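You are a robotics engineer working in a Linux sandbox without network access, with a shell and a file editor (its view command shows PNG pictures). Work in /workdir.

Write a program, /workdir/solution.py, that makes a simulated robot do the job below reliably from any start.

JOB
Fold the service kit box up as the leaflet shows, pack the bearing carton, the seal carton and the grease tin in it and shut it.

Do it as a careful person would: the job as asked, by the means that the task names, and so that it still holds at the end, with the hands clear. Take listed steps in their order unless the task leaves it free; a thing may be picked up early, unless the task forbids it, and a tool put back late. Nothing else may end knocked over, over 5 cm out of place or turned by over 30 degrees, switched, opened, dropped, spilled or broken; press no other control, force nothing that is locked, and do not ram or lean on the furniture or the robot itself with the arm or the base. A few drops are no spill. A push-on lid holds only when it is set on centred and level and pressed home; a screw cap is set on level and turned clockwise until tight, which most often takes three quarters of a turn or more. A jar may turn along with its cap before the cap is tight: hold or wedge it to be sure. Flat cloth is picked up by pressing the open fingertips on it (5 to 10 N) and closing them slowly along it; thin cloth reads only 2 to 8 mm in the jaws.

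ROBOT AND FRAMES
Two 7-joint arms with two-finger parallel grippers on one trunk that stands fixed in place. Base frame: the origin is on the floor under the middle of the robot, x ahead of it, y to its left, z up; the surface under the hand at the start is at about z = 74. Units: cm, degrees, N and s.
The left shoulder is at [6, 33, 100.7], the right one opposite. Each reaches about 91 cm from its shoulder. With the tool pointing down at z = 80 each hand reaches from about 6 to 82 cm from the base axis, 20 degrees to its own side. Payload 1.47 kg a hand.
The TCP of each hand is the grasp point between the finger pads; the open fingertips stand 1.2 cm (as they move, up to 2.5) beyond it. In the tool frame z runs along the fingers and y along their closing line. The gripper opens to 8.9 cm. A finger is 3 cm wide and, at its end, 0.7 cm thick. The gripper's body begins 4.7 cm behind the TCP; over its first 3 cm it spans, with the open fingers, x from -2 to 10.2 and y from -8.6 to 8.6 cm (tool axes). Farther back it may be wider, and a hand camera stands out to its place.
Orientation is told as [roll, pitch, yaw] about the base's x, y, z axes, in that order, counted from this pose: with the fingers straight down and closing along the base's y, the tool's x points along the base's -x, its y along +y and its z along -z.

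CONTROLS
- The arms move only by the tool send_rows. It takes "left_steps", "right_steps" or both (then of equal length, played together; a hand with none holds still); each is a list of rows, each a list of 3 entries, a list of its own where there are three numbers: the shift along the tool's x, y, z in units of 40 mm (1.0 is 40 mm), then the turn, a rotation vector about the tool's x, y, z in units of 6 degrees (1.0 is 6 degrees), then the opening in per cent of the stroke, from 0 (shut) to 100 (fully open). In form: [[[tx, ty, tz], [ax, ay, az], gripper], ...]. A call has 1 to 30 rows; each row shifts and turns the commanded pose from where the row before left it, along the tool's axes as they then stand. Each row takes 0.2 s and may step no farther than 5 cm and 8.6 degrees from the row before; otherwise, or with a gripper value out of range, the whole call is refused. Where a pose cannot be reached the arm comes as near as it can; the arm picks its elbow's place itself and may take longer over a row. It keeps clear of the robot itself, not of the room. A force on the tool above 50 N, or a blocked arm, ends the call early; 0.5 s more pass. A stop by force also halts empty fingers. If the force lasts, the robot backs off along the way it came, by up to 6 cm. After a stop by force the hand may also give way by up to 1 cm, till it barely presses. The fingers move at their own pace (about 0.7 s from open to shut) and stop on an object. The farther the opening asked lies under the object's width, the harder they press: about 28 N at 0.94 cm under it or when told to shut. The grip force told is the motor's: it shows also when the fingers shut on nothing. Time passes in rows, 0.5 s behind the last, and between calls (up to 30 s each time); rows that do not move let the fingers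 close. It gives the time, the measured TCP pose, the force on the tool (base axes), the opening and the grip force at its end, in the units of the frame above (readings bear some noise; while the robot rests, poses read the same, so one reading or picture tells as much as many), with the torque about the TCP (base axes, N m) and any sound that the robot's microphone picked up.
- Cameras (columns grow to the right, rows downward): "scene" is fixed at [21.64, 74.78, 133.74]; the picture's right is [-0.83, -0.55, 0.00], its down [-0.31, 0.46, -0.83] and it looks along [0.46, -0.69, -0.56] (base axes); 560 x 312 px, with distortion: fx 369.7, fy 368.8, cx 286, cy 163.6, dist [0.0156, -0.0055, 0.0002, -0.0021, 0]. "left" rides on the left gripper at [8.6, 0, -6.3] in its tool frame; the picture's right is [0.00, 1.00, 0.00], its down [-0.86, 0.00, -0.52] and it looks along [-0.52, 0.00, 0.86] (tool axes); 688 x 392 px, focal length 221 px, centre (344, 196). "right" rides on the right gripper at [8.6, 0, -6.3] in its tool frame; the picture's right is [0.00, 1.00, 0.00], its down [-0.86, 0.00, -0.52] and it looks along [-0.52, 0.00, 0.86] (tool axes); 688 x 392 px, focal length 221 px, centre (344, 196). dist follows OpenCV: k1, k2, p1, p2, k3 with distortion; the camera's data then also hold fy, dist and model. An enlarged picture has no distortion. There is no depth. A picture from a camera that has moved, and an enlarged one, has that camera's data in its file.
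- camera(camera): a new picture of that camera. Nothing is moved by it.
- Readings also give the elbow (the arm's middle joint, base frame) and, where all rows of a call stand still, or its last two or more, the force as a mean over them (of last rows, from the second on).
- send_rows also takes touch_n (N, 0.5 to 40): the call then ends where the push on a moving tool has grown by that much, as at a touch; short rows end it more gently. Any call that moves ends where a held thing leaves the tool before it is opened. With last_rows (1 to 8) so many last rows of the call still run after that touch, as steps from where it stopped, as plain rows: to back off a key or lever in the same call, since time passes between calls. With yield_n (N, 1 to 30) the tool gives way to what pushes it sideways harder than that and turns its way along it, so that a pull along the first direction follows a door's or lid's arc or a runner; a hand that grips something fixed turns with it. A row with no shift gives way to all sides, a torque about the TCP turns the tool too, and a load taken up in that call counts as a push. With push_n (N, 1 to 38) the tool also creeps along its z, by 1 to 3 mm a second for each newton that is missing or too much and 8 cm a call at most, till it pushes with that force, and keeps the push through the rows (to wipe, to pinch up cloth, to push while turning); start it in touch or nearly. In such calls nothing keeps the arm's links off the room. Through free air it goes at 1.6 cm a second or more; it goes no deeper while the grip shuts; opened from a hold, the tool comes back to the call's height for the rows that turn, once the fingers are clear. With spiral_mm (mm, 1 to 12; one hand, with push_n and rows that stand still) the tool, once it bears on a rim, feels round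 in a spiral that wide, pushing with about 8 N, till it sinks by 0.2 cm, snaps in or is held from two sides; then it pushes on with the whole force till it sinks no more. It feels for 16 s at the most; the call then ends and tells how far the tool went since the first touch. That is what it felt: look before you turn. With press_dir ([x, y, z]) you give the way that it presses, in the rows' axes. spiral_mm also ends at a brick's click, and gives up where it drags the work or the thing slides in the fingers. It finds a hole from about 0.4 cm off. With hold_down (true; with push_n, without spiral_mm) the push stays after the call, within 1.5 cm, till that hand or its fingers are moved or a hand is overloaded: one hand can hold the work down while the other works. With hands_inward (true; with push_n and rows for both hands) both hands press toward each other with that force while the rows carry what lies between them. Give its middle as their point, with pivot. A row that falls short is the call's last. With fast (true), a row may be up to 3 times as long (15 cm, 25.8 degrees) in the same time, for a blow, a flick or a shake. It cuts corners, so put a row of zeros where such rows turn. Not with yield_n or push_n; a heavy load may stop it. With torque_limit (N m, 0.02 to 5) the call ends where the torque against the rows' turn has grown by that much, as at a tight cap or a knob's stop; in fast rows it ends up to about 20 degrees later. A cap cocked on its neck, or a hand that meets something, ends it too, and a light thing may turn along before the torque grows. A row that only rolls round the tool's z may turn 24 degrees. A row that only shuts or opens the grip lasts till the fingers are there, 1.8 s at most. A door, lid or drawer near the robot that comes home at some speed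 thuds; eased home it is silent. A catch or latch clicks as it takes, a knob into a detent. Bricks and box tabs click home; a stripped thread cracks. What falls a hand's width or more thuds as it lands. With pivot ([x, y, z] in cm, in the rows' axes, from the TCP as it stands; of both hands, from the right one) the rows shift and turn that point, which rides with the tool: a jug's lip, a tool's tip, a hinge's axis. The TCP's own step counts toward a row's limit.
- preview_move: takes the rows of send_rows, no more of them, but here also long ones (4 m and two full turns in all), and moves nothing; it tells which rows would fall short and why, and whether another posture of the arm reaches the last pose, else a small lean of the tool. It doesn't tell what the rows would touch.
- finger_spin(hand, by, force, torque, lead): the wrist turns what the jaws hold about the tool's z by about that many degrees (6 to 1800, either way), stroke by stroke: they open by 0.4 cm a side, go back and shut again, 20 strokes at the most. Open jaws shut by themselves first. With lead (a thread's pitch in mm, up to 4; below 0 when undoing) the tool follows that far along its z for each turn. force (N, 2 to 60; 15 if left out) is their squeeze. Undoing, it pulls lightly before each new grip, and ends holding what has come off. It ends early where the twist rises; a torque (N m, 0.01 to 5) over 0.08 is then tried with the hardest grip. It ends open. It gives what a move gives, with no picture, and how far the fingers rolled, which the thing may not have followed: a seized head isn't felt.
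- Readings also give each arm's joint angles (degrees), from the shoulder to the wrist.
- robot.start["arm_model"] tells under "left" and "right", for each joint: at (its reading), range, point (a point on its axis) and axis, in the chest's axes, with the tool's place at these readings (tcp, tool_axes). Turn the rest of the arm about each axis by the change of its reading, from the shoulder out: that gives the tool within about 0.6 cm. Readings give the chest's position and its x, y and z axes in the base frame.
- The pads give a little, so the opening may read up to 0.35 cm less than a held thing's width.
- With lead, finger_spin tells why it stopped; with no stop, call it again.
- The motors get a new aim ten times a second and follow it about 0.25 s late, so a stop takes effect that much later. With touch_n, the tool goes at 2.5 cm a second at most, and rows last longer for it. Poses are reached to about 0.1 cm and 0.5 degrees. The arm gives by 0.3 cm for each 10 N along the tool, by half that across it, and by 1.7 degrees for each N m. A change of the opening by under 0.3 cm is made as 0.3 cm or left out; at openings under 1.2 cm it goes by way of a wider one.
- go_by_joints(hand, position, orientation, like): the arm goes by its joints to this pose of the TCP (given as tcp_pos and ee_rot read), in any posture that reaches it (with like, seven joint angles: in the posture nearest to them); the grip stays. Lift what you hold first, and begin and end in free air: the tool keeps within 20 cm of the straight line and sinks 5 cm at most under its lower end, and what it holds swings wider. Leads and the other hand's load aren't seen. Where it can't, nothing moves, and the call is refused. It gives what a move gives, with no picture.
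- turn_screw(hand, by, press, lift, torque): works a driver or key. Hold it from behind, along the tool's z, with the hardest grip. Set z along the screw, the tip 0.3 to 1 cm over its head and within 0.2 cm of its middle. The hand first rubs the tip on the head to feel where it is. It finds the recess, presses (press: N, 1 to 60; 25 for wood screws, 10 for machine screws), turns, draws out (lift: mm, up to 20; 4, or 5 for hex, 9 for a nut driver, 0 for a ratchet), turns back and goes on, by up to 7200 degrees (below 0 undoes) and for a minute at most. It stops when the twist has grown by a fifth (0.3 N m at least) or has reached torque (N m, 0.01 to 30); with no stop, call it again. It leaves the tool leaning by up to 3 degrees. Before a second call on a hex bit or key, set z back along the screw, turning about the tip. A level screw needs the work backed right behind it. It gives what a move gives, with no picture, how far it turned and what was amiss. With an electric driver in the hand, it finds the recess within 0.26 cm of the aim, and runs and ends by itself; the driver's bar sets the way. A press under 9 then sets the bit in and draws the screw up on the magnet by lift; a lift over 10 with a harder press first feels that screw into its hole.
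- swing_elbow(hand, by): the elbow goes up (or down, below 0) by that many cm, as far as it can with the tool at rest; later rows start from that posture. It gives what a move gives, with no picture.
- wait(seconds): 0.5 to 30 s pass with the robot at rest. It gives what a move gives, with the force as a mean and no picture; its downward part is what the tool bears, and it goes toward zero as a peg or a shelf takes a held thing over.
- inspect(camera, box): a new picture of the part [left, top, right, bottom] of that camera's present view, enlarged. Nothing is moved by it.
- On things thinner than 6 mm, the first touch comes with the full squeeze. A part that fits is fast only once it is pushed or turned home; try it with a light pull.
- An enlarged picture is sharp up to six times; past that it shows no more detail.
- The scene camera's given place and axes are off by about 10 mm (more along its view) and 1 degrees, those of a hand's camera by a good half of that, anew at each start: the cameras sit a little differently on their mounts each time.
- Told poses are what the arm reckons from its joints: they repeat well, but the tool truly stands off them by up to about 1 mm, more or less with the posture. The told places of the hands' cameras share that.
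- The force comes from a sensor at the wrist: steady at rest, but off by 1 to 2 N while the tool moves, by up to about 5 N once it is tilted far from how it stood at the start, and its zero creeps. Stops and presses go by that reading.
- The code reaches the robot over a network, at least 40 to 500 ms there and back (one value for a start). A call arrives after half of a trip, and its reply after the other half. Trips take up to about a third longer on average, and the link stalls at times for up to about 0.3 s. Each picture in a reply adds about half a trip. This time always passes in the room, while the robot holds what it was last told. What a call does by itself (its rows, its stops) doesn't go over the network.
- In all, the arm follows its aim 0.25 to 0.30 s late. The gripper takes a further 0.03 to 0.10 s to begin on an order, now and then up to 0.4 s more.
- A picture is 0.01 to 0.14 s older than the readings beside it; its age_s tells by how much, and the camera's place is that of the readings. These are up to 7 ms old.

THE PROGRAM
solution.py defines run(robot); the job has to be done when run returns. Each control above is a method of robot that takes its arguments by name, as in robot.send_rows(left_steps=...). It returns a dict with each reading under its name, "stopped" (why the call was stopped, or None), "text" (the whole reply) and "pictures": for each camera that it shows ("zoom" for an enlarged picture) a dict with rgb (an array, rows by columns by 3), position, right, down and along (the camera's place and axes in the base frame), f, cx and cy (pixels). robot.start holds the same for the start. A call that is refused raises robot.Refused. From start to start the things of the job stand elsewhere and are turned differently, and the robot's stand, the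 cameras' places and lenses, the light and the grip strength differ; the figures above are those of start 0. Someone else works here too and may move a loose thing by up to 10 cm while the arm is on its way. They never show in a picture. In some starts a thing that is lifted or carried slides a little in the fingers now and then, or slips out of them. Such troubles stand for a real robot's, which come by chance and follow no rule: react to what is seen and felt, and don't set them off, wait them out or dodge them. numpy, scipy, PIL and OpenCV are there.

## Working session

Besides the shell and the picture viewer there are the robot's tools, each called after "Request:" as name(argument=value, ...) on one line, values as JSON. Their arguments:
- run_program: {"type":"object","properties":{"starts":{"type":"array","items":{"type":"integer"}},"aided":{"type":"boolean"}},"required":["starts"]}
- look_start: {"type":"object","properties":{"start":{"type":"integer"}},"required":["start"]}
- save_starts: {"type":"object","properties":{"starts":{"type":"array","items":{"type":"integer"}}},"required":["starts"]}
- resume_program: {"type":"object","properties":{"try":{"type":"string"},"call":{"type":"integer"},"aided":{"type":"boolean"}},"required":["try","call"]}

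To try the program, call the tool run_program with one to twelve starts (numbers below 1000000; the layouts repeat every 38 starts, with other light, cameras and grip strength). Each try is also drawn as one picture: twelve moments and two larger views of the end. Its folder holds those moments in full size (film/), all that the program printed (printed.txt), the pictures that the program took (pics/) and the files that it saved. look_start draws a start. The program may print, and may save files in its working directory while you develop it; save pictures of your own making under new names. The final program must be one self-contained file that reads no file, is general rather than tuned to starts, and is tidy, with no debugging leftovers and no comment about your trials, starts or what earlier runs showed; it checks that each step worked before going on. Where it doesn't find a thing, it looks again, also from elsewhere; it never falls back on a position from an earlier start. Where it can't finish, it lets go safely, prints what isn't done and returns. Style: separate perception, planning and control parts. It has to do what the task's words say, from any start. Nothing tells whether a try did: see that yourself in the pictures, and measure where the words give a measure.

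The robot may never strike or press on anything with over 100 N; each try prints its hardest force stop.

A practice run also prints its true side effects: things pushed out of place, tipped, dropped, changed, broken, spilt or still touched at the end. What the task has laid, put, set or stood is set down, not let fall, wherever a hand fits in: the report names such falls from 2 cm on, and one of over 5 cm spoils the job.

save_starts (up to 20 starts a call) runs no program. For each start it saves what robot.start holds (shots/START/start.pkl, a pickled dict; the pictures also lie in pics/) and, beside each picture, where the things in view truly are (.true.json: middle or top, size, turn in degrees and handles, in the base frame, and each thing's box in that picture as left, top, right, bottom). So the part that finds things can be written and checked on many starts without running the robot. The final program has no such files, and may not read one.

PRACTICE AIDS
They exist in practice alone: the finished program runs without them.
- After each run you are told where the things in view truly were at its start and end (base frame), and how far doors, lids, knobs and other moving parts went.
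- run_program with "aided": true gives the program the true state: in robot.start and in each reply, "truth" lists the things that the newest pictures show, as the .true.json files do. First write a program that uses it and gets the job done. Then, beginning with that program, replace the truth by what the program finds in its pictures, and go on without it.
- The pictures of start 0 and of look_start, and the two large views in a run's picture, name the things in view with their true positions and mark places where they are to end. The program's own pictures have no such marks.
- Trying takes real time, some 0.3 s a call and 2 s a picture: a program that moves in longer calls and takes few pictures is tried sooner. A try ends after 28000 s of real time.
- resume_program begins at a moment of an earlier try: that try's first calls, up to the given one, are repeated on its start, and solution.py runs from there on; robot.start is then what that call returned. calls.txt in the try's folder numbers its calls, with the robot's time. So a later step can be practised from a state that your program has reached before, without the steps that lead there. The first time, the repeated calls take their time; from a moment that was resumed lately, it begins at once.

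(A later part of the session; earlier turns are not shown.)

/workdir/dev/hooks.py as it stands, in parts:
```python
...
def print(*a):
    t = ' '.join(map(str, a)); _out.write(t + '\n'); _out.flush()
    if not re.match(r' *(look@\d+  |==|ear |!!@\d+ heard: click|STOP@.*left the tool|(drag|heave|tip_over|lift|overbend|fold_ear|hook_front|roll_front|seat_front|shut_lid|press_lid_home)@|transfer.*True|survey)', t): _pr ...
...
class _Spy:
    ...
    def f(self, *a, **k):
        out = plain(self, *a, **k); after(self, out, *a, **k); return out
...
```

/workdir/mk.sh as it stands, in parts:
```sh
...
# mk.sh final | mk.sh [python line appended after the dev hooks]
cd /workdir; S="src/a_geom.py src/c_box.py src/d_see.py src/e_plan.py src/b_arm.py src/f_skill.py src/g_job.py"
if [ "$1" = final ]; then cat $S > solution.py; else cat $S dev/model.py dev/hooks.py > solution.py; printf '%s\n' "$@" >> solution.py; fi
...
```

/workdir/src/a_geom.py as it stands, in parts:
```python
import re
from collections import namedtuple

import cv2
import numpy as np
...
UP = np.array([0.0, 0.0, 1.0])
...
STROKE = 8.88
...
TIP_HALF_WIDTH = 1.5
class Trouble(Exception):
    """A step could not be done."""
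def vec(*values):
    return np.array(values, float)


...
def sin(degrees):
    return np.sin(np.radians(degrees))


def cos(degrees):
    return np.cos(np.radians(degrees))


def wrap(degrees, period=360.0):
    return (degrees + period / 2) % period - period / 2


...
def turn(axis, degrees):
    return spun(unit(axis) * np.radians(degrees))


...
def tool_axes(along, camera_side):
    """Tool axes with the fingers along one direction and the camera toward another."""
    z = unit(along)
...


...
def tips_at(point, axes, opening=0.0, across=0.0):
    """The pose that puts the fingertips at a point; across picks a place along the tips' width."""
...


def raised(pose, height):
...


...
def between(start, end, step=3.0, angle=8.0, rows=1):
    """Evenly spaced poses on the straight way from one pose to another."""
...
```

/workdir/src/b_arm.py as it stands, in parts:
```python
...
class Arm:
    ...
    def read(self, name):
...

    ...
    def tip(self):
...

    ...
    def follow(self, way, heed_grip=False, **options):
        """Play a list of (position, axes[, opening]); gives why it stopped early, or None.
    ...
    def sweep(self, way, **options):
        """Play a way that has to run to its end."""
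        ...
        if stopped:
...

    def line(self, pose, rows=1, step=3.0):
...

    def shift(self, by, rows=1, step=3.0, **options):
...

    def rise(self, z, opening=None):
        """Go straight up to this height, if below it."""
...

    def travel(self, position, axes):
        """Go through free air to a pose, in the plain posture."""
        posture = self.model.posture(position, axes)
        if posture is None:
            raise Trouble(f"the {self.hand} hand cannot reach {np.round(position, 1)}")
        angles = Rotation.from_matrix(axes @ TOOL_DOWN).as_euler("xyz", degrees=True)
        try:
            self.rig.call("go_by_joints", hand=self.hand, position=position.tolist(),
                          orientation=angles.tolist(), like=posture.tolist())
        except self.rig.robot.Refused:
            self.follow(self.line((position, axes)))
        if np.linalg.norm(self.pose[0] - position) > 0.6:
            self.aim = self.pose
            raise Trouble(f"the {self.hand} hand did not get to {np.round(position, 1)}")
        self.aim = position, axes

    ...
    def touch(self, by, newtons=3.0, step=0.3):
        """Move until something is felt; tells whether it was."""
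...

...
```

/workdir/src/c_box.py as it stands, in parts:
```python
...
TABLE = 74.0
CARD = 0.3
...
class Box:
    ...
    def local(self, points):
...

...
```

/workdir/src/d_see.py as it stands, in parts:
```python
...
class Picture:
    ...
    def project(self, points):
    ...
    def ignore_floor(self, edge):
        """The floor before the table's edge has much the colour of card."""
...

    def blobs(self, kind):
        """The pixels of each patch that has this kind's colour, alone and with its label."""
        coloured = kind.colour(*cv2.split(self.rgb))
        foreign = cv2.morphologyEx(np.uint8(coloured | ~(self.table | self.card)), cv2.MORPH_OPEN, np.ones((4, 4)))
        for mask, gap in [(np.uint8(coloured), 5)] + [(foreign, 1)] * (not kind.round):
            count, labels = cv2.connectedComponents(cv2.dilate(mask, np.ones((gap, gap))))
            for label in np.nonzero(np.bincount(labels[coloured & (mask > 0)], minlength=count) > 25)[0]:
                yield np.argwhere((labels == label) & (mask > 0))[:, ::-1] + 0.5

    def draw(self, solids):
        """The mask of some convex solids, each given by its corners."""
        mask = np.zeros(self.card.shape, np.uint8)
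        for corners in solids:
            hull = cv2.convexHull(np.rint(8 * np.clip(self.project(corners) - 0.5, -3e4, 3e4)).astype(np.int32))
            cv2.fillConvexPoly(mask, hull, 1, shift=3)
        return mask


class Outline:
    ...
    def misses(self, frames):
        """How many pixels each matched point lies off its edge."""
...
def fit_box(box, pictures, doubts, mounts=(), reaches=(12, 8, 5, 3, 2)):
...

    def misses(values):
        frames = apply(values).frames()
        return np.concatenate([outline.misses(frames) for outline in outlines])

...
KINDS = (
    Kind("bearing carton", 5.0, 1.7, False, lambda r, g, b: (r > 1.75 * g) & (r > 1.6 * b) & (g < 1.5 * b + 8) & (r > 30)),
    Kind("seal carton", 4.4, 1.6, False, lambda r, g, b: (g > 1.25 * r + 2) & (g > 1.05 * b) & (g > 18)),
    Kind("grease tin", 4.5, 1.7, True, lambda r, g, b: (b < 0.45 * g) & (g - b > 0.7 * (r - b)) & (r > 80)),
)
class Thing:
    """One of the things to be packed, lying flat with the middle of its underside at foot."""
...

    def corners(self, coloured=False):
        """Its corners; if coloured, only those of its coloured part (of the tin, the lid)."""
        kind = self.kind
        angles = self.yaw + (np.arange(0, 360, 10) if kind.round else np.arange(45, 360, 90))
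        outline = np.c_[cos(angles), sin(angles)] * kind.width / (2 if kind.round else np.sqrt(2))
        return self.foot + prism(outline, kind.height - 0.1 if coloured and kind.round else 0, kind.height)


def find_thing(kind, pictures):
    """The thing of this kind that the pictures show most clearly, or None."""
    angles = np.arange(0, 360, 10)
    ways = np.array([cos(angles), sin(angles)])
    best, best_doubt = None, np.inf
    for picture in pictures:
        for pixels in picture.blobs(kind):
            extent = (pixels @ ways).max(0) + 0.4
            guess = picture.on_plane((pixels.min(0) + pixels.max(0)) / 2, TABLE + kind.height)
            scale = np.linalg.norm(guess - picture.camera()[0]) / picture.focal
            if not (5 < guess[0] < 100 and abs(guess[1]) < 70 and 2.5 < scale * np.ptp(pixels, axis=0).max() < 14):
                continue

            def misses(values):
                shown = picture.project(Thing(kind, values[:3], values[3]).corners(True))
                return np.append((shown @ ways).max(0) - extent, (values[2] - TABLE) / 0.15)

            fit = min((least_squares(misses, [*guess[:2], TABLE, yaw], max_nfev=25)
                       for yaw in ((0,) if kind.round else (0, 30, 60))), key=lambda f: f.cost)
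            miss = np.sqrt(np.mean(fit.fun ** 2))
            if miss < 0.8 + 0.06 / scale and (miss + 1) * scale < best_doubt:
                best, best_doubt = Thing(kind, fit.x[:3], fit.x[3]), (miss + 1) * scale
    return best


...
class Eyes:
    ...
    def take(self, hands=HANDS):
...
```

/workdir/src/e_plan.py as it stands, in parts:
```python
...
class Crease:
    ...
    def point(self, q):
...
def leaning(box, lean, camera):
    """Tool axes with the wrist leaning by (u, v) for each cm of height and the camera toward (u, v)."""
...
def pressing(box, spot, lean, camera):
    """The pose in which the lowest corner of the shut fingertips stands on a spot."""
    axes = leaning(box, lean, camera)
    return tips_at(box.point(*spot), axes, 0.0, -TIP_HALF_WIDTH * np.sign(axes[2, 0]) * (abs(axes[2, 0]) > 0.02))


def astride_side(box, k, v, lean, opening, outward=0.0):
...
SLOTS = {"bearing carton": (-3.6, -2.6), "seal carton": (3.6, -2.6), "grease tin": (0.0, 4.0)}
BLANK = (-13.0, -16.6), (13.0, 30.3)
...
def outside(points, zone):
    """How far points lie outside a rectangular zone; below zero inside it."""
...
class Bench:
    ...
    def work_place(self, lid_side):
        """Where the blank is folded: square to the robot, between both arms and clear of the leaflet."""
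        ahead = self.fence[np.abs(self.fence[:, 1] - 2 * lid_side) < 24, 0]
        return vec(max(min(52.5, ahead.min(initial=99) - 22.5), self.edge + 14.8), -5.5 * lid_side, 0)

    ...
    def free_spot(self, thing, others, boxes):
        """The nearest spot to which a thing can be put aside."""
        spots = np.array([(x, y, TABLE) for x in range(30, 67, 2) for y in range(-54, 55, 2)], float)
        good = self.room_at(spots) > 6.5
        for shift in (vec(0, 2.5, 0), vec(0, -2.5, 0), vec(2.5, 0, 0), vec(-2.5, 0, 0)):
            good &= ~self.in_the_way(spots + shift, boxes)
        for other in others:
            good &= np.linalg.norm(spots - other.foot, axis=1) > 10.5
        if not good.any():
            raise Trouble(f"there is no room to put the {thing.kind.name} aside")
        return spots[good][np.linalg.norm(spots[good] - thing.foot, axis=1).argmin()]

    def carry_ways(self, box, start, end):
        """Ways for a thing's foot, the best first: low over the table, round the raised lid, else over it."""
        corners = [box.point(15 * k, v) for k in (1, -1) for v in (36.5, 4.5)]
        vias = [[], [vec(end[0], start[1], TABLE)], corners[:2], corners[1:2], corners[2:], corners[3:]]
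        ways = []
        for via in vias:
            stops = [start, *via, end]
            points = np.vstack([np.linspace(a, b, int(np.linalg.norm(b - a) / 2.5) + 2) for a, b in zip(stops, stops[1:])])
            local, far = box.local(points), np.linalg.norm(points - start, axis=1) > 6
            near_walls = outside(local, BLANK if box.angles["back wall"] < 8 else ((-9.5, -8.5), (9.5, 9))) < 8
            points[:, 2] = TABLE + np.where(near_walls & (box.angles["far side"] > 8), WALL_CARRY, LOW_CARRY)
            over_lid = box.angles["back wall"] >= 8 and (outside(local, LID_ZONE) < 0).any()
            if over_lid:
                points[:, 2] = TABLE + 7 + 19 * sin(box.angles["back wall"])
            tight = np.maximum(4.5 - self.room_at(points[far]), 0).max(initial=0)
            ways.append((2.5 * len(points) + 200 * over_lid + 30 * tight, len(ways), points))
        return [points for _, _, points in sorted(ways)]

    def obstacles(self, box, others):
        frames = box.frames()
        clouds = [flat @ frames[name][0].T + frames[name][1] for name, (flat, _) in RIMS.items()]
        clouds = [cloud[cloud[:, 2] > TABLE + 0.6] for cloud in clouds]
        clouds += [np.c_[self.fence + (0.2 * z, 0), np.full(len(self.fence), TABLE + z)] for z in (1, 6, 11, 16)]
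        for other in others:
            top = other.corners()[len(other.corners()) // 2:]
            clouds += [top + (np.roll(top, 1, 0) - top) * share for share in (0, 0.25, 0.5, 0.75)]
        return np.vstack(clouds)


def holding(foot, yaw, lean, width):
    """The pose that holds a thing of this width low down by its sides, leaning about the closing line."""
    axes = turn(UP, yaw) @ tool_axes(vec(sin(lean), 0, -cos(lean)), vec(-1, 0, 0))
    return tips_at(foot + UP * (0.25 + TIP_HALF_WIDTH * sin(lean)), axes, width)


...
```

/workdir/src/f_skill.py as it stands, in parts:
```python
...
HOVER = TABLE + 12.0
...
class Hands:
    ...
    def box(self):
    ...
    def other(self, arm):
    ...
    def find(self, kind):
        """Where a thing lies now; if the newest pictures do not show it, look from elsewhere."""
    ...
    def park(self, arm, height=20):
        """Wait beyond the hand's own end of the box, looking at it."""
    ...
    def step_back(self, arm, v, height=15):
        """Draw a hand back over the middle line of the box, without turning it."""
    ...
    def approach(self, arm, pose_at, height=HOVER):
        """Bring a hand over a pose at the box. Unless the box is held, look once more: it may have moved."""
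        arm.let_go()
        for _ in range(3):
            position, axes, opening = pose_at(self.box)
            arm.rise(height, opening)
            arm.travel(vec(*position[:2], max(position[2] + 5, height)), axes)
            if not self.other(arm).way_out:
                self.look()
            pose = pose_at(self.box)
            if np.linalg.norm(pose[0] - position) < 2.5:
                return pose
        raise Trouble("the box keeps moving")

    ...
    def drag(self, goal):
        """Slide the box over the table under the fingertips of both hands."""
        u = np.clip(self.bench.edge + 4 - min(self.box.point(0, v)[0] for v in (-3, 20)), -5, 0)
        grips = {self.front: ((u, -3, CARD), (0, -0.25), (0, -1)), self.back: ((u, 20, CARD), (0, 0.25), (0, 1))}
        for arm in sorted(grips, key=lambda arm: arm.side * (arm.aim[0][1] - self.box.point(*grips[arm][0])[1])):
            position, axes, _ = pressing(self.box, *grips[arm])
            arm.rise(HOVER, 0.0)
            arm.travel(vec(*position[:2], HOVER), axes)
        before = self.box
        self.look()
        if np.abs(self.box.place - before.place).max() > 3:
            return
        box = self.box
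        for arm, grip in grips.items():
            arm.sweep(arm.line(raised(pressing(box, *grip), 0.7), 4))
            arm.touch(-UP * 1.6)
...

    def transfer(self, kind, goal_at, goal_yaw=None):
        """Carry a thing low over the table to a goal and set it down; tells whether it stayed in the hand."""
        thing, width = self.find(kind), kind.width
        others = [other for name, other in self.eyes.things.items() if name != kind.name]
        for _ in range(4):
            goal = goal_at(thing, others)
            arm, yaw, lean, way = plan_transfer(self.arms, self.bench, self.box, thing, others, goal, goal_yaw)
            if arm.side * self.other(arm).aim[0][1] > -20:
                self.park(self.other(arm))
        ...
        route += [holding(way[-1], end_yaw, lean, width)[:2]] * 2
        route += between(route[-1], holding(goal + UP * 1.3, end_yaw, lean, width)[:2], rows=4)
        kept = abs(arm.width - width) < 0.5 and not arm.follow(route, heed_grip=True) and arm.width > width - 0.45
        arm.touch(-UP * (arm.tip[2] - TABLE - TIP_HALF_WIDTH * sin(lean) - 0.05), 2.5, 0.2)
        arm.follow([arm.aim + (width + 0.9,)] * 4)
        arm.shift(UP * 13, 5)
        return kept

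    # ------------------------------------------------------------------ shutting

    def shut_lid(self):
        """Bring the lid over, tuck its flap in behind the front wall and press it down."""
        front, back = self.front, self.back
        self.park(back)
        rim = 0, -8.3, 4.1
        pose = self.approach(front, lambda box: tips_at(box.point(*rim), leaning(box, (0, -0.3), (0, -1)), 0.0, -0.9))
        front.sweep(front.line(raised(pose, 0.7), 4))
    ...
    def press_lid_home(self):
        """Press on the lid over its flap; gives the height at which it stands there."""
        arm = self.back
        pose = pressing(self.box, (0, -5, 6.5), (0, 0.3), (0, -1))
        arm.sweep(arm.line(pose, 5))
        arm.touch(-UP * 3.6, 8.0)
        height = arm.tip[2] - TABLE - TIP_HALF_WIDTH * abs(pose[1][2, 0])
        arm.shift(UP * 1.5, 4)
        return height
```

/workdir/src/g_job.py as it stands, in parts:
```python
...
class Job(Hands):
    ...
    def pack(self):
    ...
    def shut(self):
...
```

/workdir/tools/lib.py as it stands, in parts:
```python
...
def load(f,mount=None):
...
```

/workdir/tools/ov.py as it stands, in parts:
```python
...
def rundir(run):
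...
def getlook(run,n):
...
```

View /workdir/v/m.png

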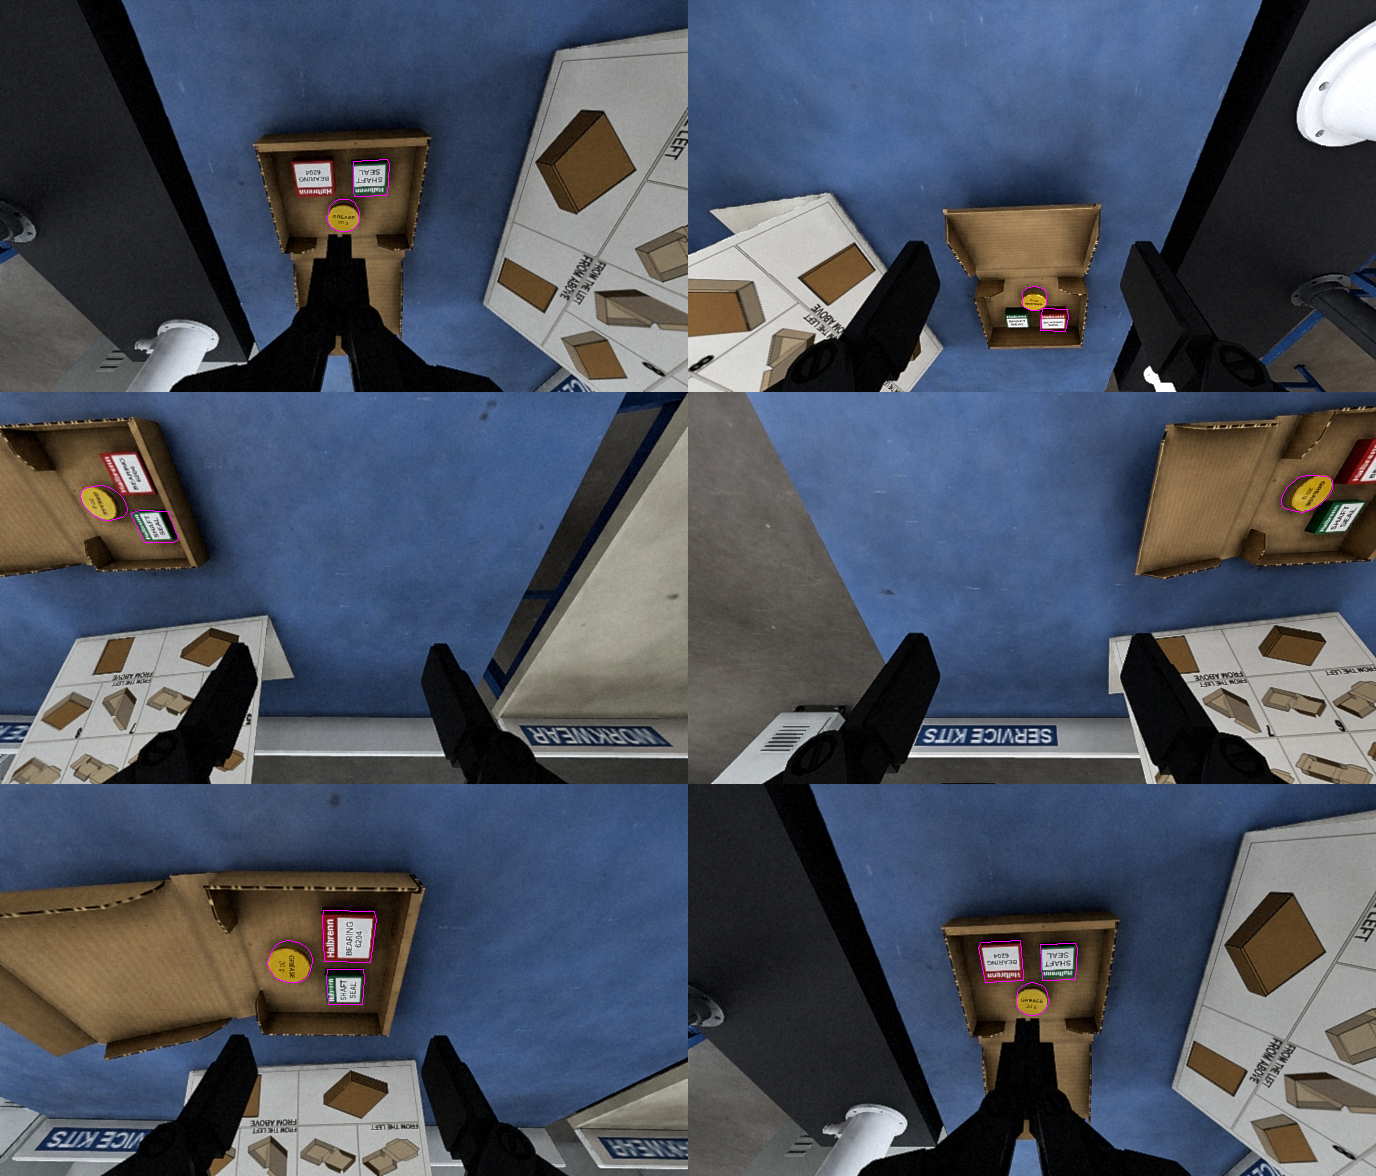

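```bash
cd /workdir && ls runs/062_start23/pics | sed -n '1,6p;200,203p'; ls runs/062_start23 | grep -v look; cat tools/ov.py | head -20; ls shots/15 shots/15/pics
```

```text
000_left.json
000_left.png
000_right.json
000_right.png
000_scene.json
000_scene.png
488_left.png
489_right.json
489_right.png
494_left.json
calls.txt
dev.txt
film
film.png
log.txt
pics
printed.txt
solution.py
table.pkl
# ov.py run look... : overlay of the stored estimate (or truth with t) on that look's pictures
exec(open('/workdir/tools/lib.py').read())
def rundir(run):
    if '_' in str(run): return f'/workdir/runs/{run}'
    return glob.glob(f'/workdir/runs/{int(run):03d}_*')[0]
def getlook(run,n):
    d=rundir(run); f=f'{d}/look{int(n):04d}.pkl'
    L=pickle.load(open(f,'rb')); place,ls,angles,mounts,things,tp,ta,scans,k=L[:9]
    fs=sorted((x for x in glob.glob(d+'/pics/*.png') if 'scene' not in x and '000_' not in x.split('/')[-1][:4]),key=lambda x:int(x.split('/')[-1].split('_')[0]))
    if len(L)>9: m=L[9]
    else: m=sum(1 for l in open(d+'/calls.txt') if l.split()[-1]=='camera' and int(l.split()[0])<=int(n))
    fs=fs[:m][-k:]
    P=[load(x,mounts['left' if 'left' in x else 'right']) for x in fs]
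    return Box(place,ls,angles),(None if tp is None else Box(tp,ls,{a:(0 if np.isnan(b) else b) for a,b in ta.items()})),P,scans
if __name__=='__main__':
    rows=[]
    for a in sys.argv[2:]:
        b,t,P,_=getlook(sys.argv[1],a.rstrip('t')); ims=[overlay(p,t if a.endswith('t') else b,1) for p in P]
        rows.append(np.hstack(ims+[ims[0]*0]*(2-len(ims))))
    cv2.imwrite('/workdir/v/m.png',np.vstack(rows))
shots/15:
pics
start.pkl

shots/15/pics:
000_left.json
000_left.png
000_left.true.json
000_right.json
000_right.png
000_right.true.json
000_scene.json
000_scene.png
000_scene.true.json
```

```bash
cd /workdir && cp src/d_see.py /tmp/d_see_old.py && python3 - <<'E'
p='src/d_see.py'; s=open(p).read()
old=s[s.index('    def blobs(self, kind):'):s.index('    def draw(self, solids):')]
new='''    def blobs(self, kind):
        """The pixels of each patch that has this kind's colour: alone, with its label, and with its dark sides."""
        coloured = kind.colour(*cv2.split(self.rgb))
        masks = [(np.uint8(coloured), 5)]
        if not kind.round:
            label = (self.rgb.min(2) > 0.72 * self.rgb.max(2)) & (self.rgb.max(2) > 70)
            masks += [(cv2.morphologyEx(np.uint8(coloured | more), cv2.MORPH_OPEN, np.ones((size, size))), 1)
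                      for more, size in ((cv2.dilate(np.uint8(label), np.ones((3, 3))) > self.table, 3),
                                         (~(self.table | self.card), 4))]
        for mask, gap in masks:
            count, labels = cv2.connectedComponents(cv2.dilate(mask, np.ones((gap, gap))))
            for label in np.nonzero(np.bincount(labels[coloured & (mask > 0)], minlength=count) > 25)[0]:
                yield np.argwhere((labels == label) & (mask > 0))[:, ::-1] + 0.5

'''
s=s.replace(old,new)
s=s.replace('''    def corners(self, coloured=False):
        """Its corners; if coloured, only those of its coloured part (of the tin, the lid)."""''','''    def corners(self, top_only=False):''')
s=s.replace("kind.height - 0.1 if coloured and kind.round else 0","kind.height - 0.1 if top_only else 0")
s=s.replace('''            def misses(values):
                shown = picture.project(Thing(kind, values[:3], values[3]).corners(True))''','''            def misses(values, top_only):
                shown = picture.project(Thing(kind, values[:3], values[3]).corners(top_only))''')
s=s.replace('''            fit = min((least_squares(misses, [*guess[:2], TABLE, yaw], max_nfev=25)
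                       for yaw in ((0,) if kind.round else (0, 30, 60))), key=lambda f: f.cost)''','''            guesses = [(0, True)] if kind.round else product((0, 30, 60), (True, False))
            fit = min((least_squares(misses, [*guess[:2], TABLE, yaw], args=(top_only,), max_nfev=25)
                       for yaw, top_only in guesses), key=lambda f: f.cost)''')
open(p,'w').write(s)
p='src/a_geom.py'; s=open(p).read()
s=s.replace("from collections import namedtuple\n","from collections import namedtuple\nfrom itertools import product\n")
open(p,'w').write(s)
E
cat > /tmp/t14.py <<'E'
exec(open('/workdir/tools/th.py').read().split("if __name__=='__main__':\n  ims")[0])
from multiprocessing import Pool
OLD=dict(globals()); exec(open('/tmp/d_see_old.py').read(),OLD)
def one(run):
    d=rundir(run); dev=open(d+'/dev.txt').read()
    a=int(re.search(r'== pack.*@(\d+)',dev).group(1)); b=int(re.search(r'== shut.*@(\d+)',dev).group(1))
    looks=sorted(int(f[-8:-4]) for f in glob.glob(d+'/look*'))
    out=[run]
    for n in [n for n in looks if a<n<=b+8]:
        bx,tb,P,_=getlook(run,n)
        for p in P:
            p.ignore_floor(25); po=OLD['Picture'].__new__(OLD['Picture']); po.__dict__.update(p.__dict__)
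            row=[]
            for k in KINDS[:2]:
                for t in (OLD['find_thing'](k,[po]),find_thing(k,[p])):
                    if t is None: row.append('   --    ')
                    else:
                        e=tb.local(t.foot)[:2]-SLOTS[k.name]; row.append('%4.1f,%4.1f'%tuple(e) if np.abs(e).max()<5 else '   out   ')
                row.append('|')
            if any(',' in r for r in row): out.append(f'{n} '+' '.join(row))
    return '\n'.join(out)
with Pool(6) as pool: print('\n'.join(pool.map(one,['062_start%d'%s for s in (23,15,0,4)])))
E
time python3 /tmp/t14.py
```

```text
062_start23
652 -0.4, 0.3 -0.1,-0.2 |    --        --     |
652    --     -0.3,-1.9 |    --        --     |
681 -0.1,-0.3 -0.2,-0.2 |    --        out    |
681    --     -0.3,-1.5 |    out       out    |
698 -0.3, 0.2 -0.2,-0.2 | -0.2, 0.5 -0.3, 0.2 |
698 -0.3,-1.5 -0.3,-1.6 | -0.5,-1.7 -0.5,-1.7 |
713    --     -0.1,-0.2 | -0.2, 0.4 -0.3, 0.3 |
713 -0.3,-1.9 -0.3,-2.1 |    --     -0.4,-0.5 |
753 -0.3, 0.2 -0.1,-0.3 | -0.2, 0.5 -0.4, 0.2 |
753    --        --     |    --     -0.4,-0.4 |
756    --     -0.2, 0.4 |    --     -0.4, 0.5 |
756    --        --     |    --     -0.4,-0.4 |
062_start15
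572 -0.4,-1.7 -0.4,-1.7 |    --        out    |
572 -0.4, 0.7 -0.3, 0.3 |    --        --     |
593 -0.3,-1.4 -0.4,-2.1 |    --     -0.3,-0.5 |
593 -0.5, 0.5 -0.2, 0.2 | -0.4, 0.4 -0.4, 0.4 |
610 -0.4,-1.9 -0.4,-1.9 |    --     -0.3,-0.6 |
610 -0.4, 0.7 -0.3, 0.2 | -0.4, 0.4 -0.3, 0.1 |
625    --     -0.3,-0.3 |    --     -0.3,-0.6 |
625 -0.3, 0.5 -0.2, 0.2 | -0.4, 0.3 -0.3, 0.1 |
628    --     -0.2,-0.1 |    --     -0.3,-0.6 |
628    --     -0.2, 0.5 |    --     -0.3, 0.3 |
062_start0
615 -0.4,-1.7 -0.4,-1.7 |    out       out    |
615 -0.4, 0.6 -0.4, 0.6 |    --        --     |
636 -0.4,-1.2 -0.4,-1.2 |    --     -0.3,-0.0 |
636 -0.5, 0.6 -0.5, 0.6 | -0.4, 0.7 -0.4, 0.5 |
658 -0.3,-1.8 -0.3,-1.8 |    --     -0.3,-0.2 |
658 -0.4, 0.6 -0.4, 0.6 | -0.4, 0.6 -0.3, 0.5 |
674    --        --     |    --     -0.3,-0.2 |
674 -0.5, 0.5 -0.5, 0.5 | -0.5, 0.6 -0.4, 0.5 |
677 -0.4,-1.6 -0.4,-1.6 |    --     -0.3,-0.2 |
677    --     -0.3, 0.6 |    --     -0.3, 0.8 |
062_start4
551 -0.2, 0.4 -0.2, 0.4 |    --        out    |
551 -0.3,-1.2 -0.3,-1.2 |    out       out    |
572 -0.3, 0.5 -0.1, 0.4 |    --        out    |
572 -0.3,-1.3 -0.3,-1.3 |    out       out    |
602 -0.1, 0.5 -0.2, 0.4 | -0.1, 0.6 -0.1, 0.6 |
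602 -0.3,-1.3 -0.3,-1.3 |    --     -0.3,-0.1 |
623 -0.1, 0.3 -0.2, 0.4 | -0.1, 0.5 -0.1, 0.5 |
623 -0.3,-1.2 -0.3,-1.2 |    --     -0.2,-1.9 |
638 -0.1, 0.4 -0.2, 0.4 | -0.1, 0.6 -0.1, 0.6 |
638 -0.3,-1.3 -0.3,-1.3 |    --        --     |
641    --     -0.1, 0.6 |    --     -0.2, 0.8 |
641 -0.3,-1.3 -0.3,-1.3 |    --        --     |
real	0m14.263s
user	0m26.462s
sys	0m0.628s
```

```bash
cd /workdir && python3 - <<'E'
p='src/e_plan.py'; s=open(p).read()
s=s.replace('''    """The pose in which the lowest corner of the shut fingertips stands on a spot."""
    axes = leaning(box, lean, camera)
''','''    """The pose in which the lowest corner of the shut fingertips stands on a spot.

    Close to the robot the hand leans outward, since a straight wrist cannot press evenly."""
    axes = leaning(box, (max(lean[0], np.interp(box.point(*spot)[0], (32, 40), (0.13, -0.12))), lean[1]), camera)
''')
s=s.replace("ahead.min(initial=99) - 22.5","ahead.min(initial=99) - 21")
s=s.replace('''        return spots[good][np.linalg.norm(spots[good] - thing.foot, axis=1).argmin()]''','''        spots = spots[good]
        return spots[(np.linalg.norm(spots - thing.foot, axis=1) + 3 * np.maximum(36 - spots[:, 0], 0)).argmin()]''')
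s=s.replace('''        """The nearest spot to which a thing can be put aside."""''','''        """A near and handy spot to which a thing can be put aside."""''')
s=s.replace('''"""Ways for a thing's foot, the best first: low over the table, round the raised lid, else over it."""''','''"""Ways for a thing's foot, with their costs: low over the table, round the raised lid, else over it."""''')
s=s.replace('''            ways.append((2.5 * len(points) + 200 * over_lid + 30 * tight, len(ways), points))
        return [points for _, _, points in sorted(ways)]''','''            ways.append((len(points) / 40 + 8 * over_lid + 0.3 * tight, points))
        return ways''')
s=s.replace("np.c_[self.fence + (0.2 * z, 0),","np.c_[self.fence + (0.4 * z, 0),")
old=s[s.index("def holding("):]
new='''class Carry:
    """A way of taking a thing: held low by its sides, with the hand leaning about its closing line."""

    def __init__(self, width, yaw, end_yaw, lean, way, goal):
        self.width, self.yaw, self.end_yaw, self.lean, self.way, self.goal = width, yaw, end_yaw, lean, way, goal

    def pose(self, foot, share=0.0):
        """The pose with the thing's foot at a place and this share of the turn made."""
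        axes = tool_axes(vec(-sin(self.lean), 0, -cos(self.lean)), vec(1, 0, 0))
        axes = turn(UP, self.yaw + share * wrap(self.end_yaw - self.yaw)) @ axes
        return tips_at(foot + UP * (0.25 + TIP_HALF_WIDTH * abs(sin(self.lean))), axes, self.width)[:2]

    def route(self):
        shares = np.interp(range(len(self.way)), (1, max(min(8, len(self.way) - 1), 2)), (0, 1))
        return [self.pose(point, share) for point, share in zip(self.way, shares)] + [self.pose(self.way[-1], 1)]

    def key_poses(self, foot):
        return [self.pose(foot + UP * 12), self.pose(foot), *self.route()[3:-2:4], self.pose(self.goal, 1)]


def hand_clearance(pose, opening, obstacles):
    """The least distance from the open hand to any of these points."""
    local = (obstacles - pose[0]) @ pose[1]
    local = local[(np.abs(local[:, :2]) < 13).all(1)]
    local[:, 1] = np.abs(local[:, 1])
    parts = (((-1.5, opening / 2, -1), (1.5, opening / 2 + 1, 2.5)), ((-1.6, 0, -4.7), (1.6, opening / 2 + 3.2, -1)),
             ((-2, -1, -9), (10.2, 8.6, -4.7)), ((-5, -1, -25), (5, 5, -9)))
    return min(outside(local, part).min(initial=9) for part in parts)


def strain(arm, poses):
    """How near an arm comes to the ends of its joints in these poses."""
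    postures = []
    for position, axes in poses:
        postures.append(arm.model.posture(position + vec(1, 0, 0) * np.sign(position[0] - 45), axes))
        if postures[-1] is None:
            return np.inf
    elbow, wrist, roll = np.array(postures)[:, [3, 5, 6]].T
    return (max(np.abs(roll).max() - 140, 0) / 10 + max(elbow.max() - 166, 0) / 5 + max(15 - wrist.min(), 0) / 10
            + 20 * (np.ptp(roll) > 220))


def plan_transfer(arms, bench, box, thing, others, goal, goal_yaw):
    """Choose the hand and the way of taking a thing to a goal; goal_yaw lines its sides up there."""
    width, obstacles = thing.kind.width, bench.obstacles(box, others)
    yaws = np.arange(0, 360, 30) if thing.kind.round else thing.yaw + np.arange(0, 360, 90)
    options = []
    for (cost, way), yaw, lean in product(sorted(bench.carry_ways(box, thing.foot, goal), key=lambda way: way[0])[:3],
                                          yaws[np.abs(wrap(yaws)) < 140], (0, 10, -10, 18)):
        for swing in (0,) if goal_yaw is None else (goal_yaw - yaw) % 90 - vec(0, 90):
            carry = Carry(width, yaw, yaw + swing, lean, way, goal)
            poses = carry.key_poses(thing.foot)
            room = [min(hand_clearance(pose, width + extra, obstacles), 1.2) for pose, extra in ((poses[1], 2), (poses[-1], 0.9))]
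            own = cost + 2.4 - sum(room) + (abs(wrap(yaw)) + abs(wrap(yaw + swing)) + 2 * abs(swing)) / 600 + abs(lean) / 60
            options += [(own + max(-arm.side * thing.foot[1] - 5, 0) / 5, arm, carry) for arm in arms]
    best, least = None, 15
    for cost, arm, carry in sorted(options, key=lambda option: option[0])[:80]:
        if cost < least and (total := cost + strain(arm, carry.key_poses(thing.foot))) < least:
            best, least = (arm, carry), total
    if not best:
        raise Trouble(f"the {thing.kind.name} is out of reach")
    return best
'''
s=s.replace(old,new)
open(p,'w').write(s)

p='src/f_skill.py'; s=open(p).read()
old=s[s.index("    def transfer("):s.index("    # ------------------------------------------------------------------ shutting")]
new='''    def reach_for(self, kind, goal_at, goal_yaw):
        """Bring a hand over a thing and see that it still lies there; gives the hand and its plan."""
        thing = self.find(kind)
        others = [other for name, other in self.eyes.things.items() if name != kind.name]
        for _ in range(4):
            arm, carry = plan_transfer(self.arms, self.bench, self.box, thing, others, goal_at(thing, others), goal_yaw)
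            if arm.side * self.other(arm).aim[0][1] > -20:
                self.park(self.other(arm))
            position, axes = carry.pose(thing.foot)
            arm.rise(HOVER + 5, STROKE)
            arm.travel(position + UP * 13, axes, position)
            self.eyes.take([arm.hand])
            before, thing = thing, self.find(kind)
            if np.linalg.norm(arm.aim[0] - position - UP * 13) < 0.5 and np.linalg.norm((thing.foot - before.foot)[:2]) < 1.5:
                carry.yaw += 0 if kind.round else wrap(thing.yaw - carry.yaw, 90)
                return arm, carry
        raise Trouble(f"the {kind.name} keeps moving")

    def transfer(self, kind, goal_at, goal_yaw=None):
        """Carry a thing low over the table to a goal and set it down there, unless it is lost on the way."""
        def held():
            return abs(arm.width - kind.width) < 0.45

        arm, carry = self.reach_for(kind, goal_at, goal_yaw)
        foot = self.eyes.things[kind.name].foot
        foot = vec(*foot[:2], TABLE + CARD * (outside(self.box.local(foot), BLANK) < -2))
        grab = carry.pose(foot)
        arm.sweep(arm.line(raised(grab, 3) + (kind.width + 2,), 4))
        if not arm.follow(arm.line(raised(grab, 0.1), 8), touch_n=6.0):
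            arm.follow([grab + (kind.width - 0.6,)] * 5)
        if held():
            way = [raised(grab, z) for z in np.linspace(0.3, carry.way[0][2] - foot[2], 4)] + carry.route()
            arm.follow(way + way[-1:] + between(way[-1], carry.pose(carry.goal + UP * 1.3, 1), rows=4), heed_grip=True)
        if held():
            arm.touch(-UP * (arm.tip[2] - TABLE - TIP_HALF_WIDTH * abs(sin(carry.lean)) - 0.05), 2.5, 0.2)
        arm.follow([arm.aim + (max(arm.width, kind.width) + 0.9,)] * 4)
        arm.shift(UP * 13, 5)

'''
s=s.replace(old,new)
s=s.replace("arm.travel(vec(*position[:2], max(position[2] + 5, height)), axes)","arm.travel(vec(*position[:2], max(position[2] + 5, height)), axes, position)")
s=s.replace("arm.travel(vec(*position[:2], HOVER), axes)","arm.travel(vec(*position[:2], HOVER), axes, position)")
s=s.replace('''        arm = self.back
        pose = pressing(self.box, (0, -5, 6.5), (0, 0.3), (0, -1))
''','''        arm = self.back
        self.step_back(self.front, -30, 18)
        pose = pressing(self.box, (0, -5, 6.5), (0, 0.3), (0, -1))
''')
open(p,'w').write(s)

p='src/b_arm.py'; s=open(p).read()
s=s.replace('''    def travel(self, position, axes):
        """Go through free air to a pose, in the plain posture."""
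        posture = self.model.posture(position, axes)
''','''    def travel(self, position, axes, work=None):
        """Go through free air to a pose, in the plain posture that suits the place of the work there."""
        posture = self.model.posture(position if work is None else work, axes)
''')
open(p,'w').write(s)
E
python3 --version; grep -n "SLOTS\|holding" src/*.py dev/hooks.py
```

```text
Python 3.13.15
src/e_plan.py:108:SLOTS = {"bearing carton": (-3.6, -2.6), "seal carton": (3.6, -2.6), "grease tin": (0.0, 4.0)}
src/g_job.py:237:            self.transfer(kind, lambda thing, others: self.box.point(*SLOTS[kind.name], CARD), self.box.place[2])
```

```bash
cd /workdir && python3 - <<'E'
p='src/b_arm.py'; s=open(p).read()
s=s.replace('''        posture = self.model.posture(position if work is None else work, axes)
        if posture is None:
''','''        postures = (self.model.posture(place, axes) for place in (work, position) if place is not None)
        posture = next((posture for posture in postures if posture is not None), None)
        if posture is None:
''')
open(p,'w').write(s)
p='src/e_plan.py'; s=open(p).read()
s=s.replace("(0, 10, -10, 18)):","(0, 10, -10, 18, -18)):")
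open(p,'w').write(s)
import json
t=json.load(open('shots/23/pics/000_scene.true.json'))
for x in (t if isinstance(t,list) else t['things']):
    if 'service' not in x['name']: print(x)
E
cat /tmp/t7.py | head -20; ls shots | tr '\n' ' '
```

```text
{'name': 'bearing carton', 'centre': [55.6, -32.9, 74.8], 'size': [5.0, 5.0, 1.7], 'yaw': 162.0, 'tilt': 0, 'foot_top_z': [74.0, 75.7], 'box': [367, 251, 389, 271]}
{'name': 'seal carton', 'centre': [26.8, -20.6, 74.8], 'size': [4.4, 4.4, 1.6], 'yaw': 166.0, 'tilt': 0, 'foot_top_z': [74.0, 75.6], 'box': [255, 237, 272, 254]}
{'name': 'grease tin', 'centre': [29.3, 28.1, 74.9], 'size': [4.5, 4.5, 1.7], 'yaw': -6.0, 'tilt': 0, 'foot_top_z': [74.0, 75.7]}
exec(open('/workdir/tools/lib.py').read())
out=[]
for s in range(38):
    e=Eyes.__new__(Eyes); e.mounts={h:np.zeros(6) for h in HANDS}
    P=[load(f'/workdir/shots/{s}/pics/000_{h}.png',e.mounts[h]) for h in HANDS]
    ok=e.find_blank(P); t=true_box(s); err=np.abs(e.box.place-t.place)
    out.append(f"{s}:{Ground(P).edge}"+('' if ok and err.max()<1 and e.box.lid_side==t.lid_side else f' {ok} {err.round(1)}'))
print(*out)
0 1 10 11 12 13 14 15 16 17 18 19 2 20 21 22 23 24 25 26 27 28 29 3 30 31 32 33 34 35 36 37 4 5 6 7 8 9 
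```

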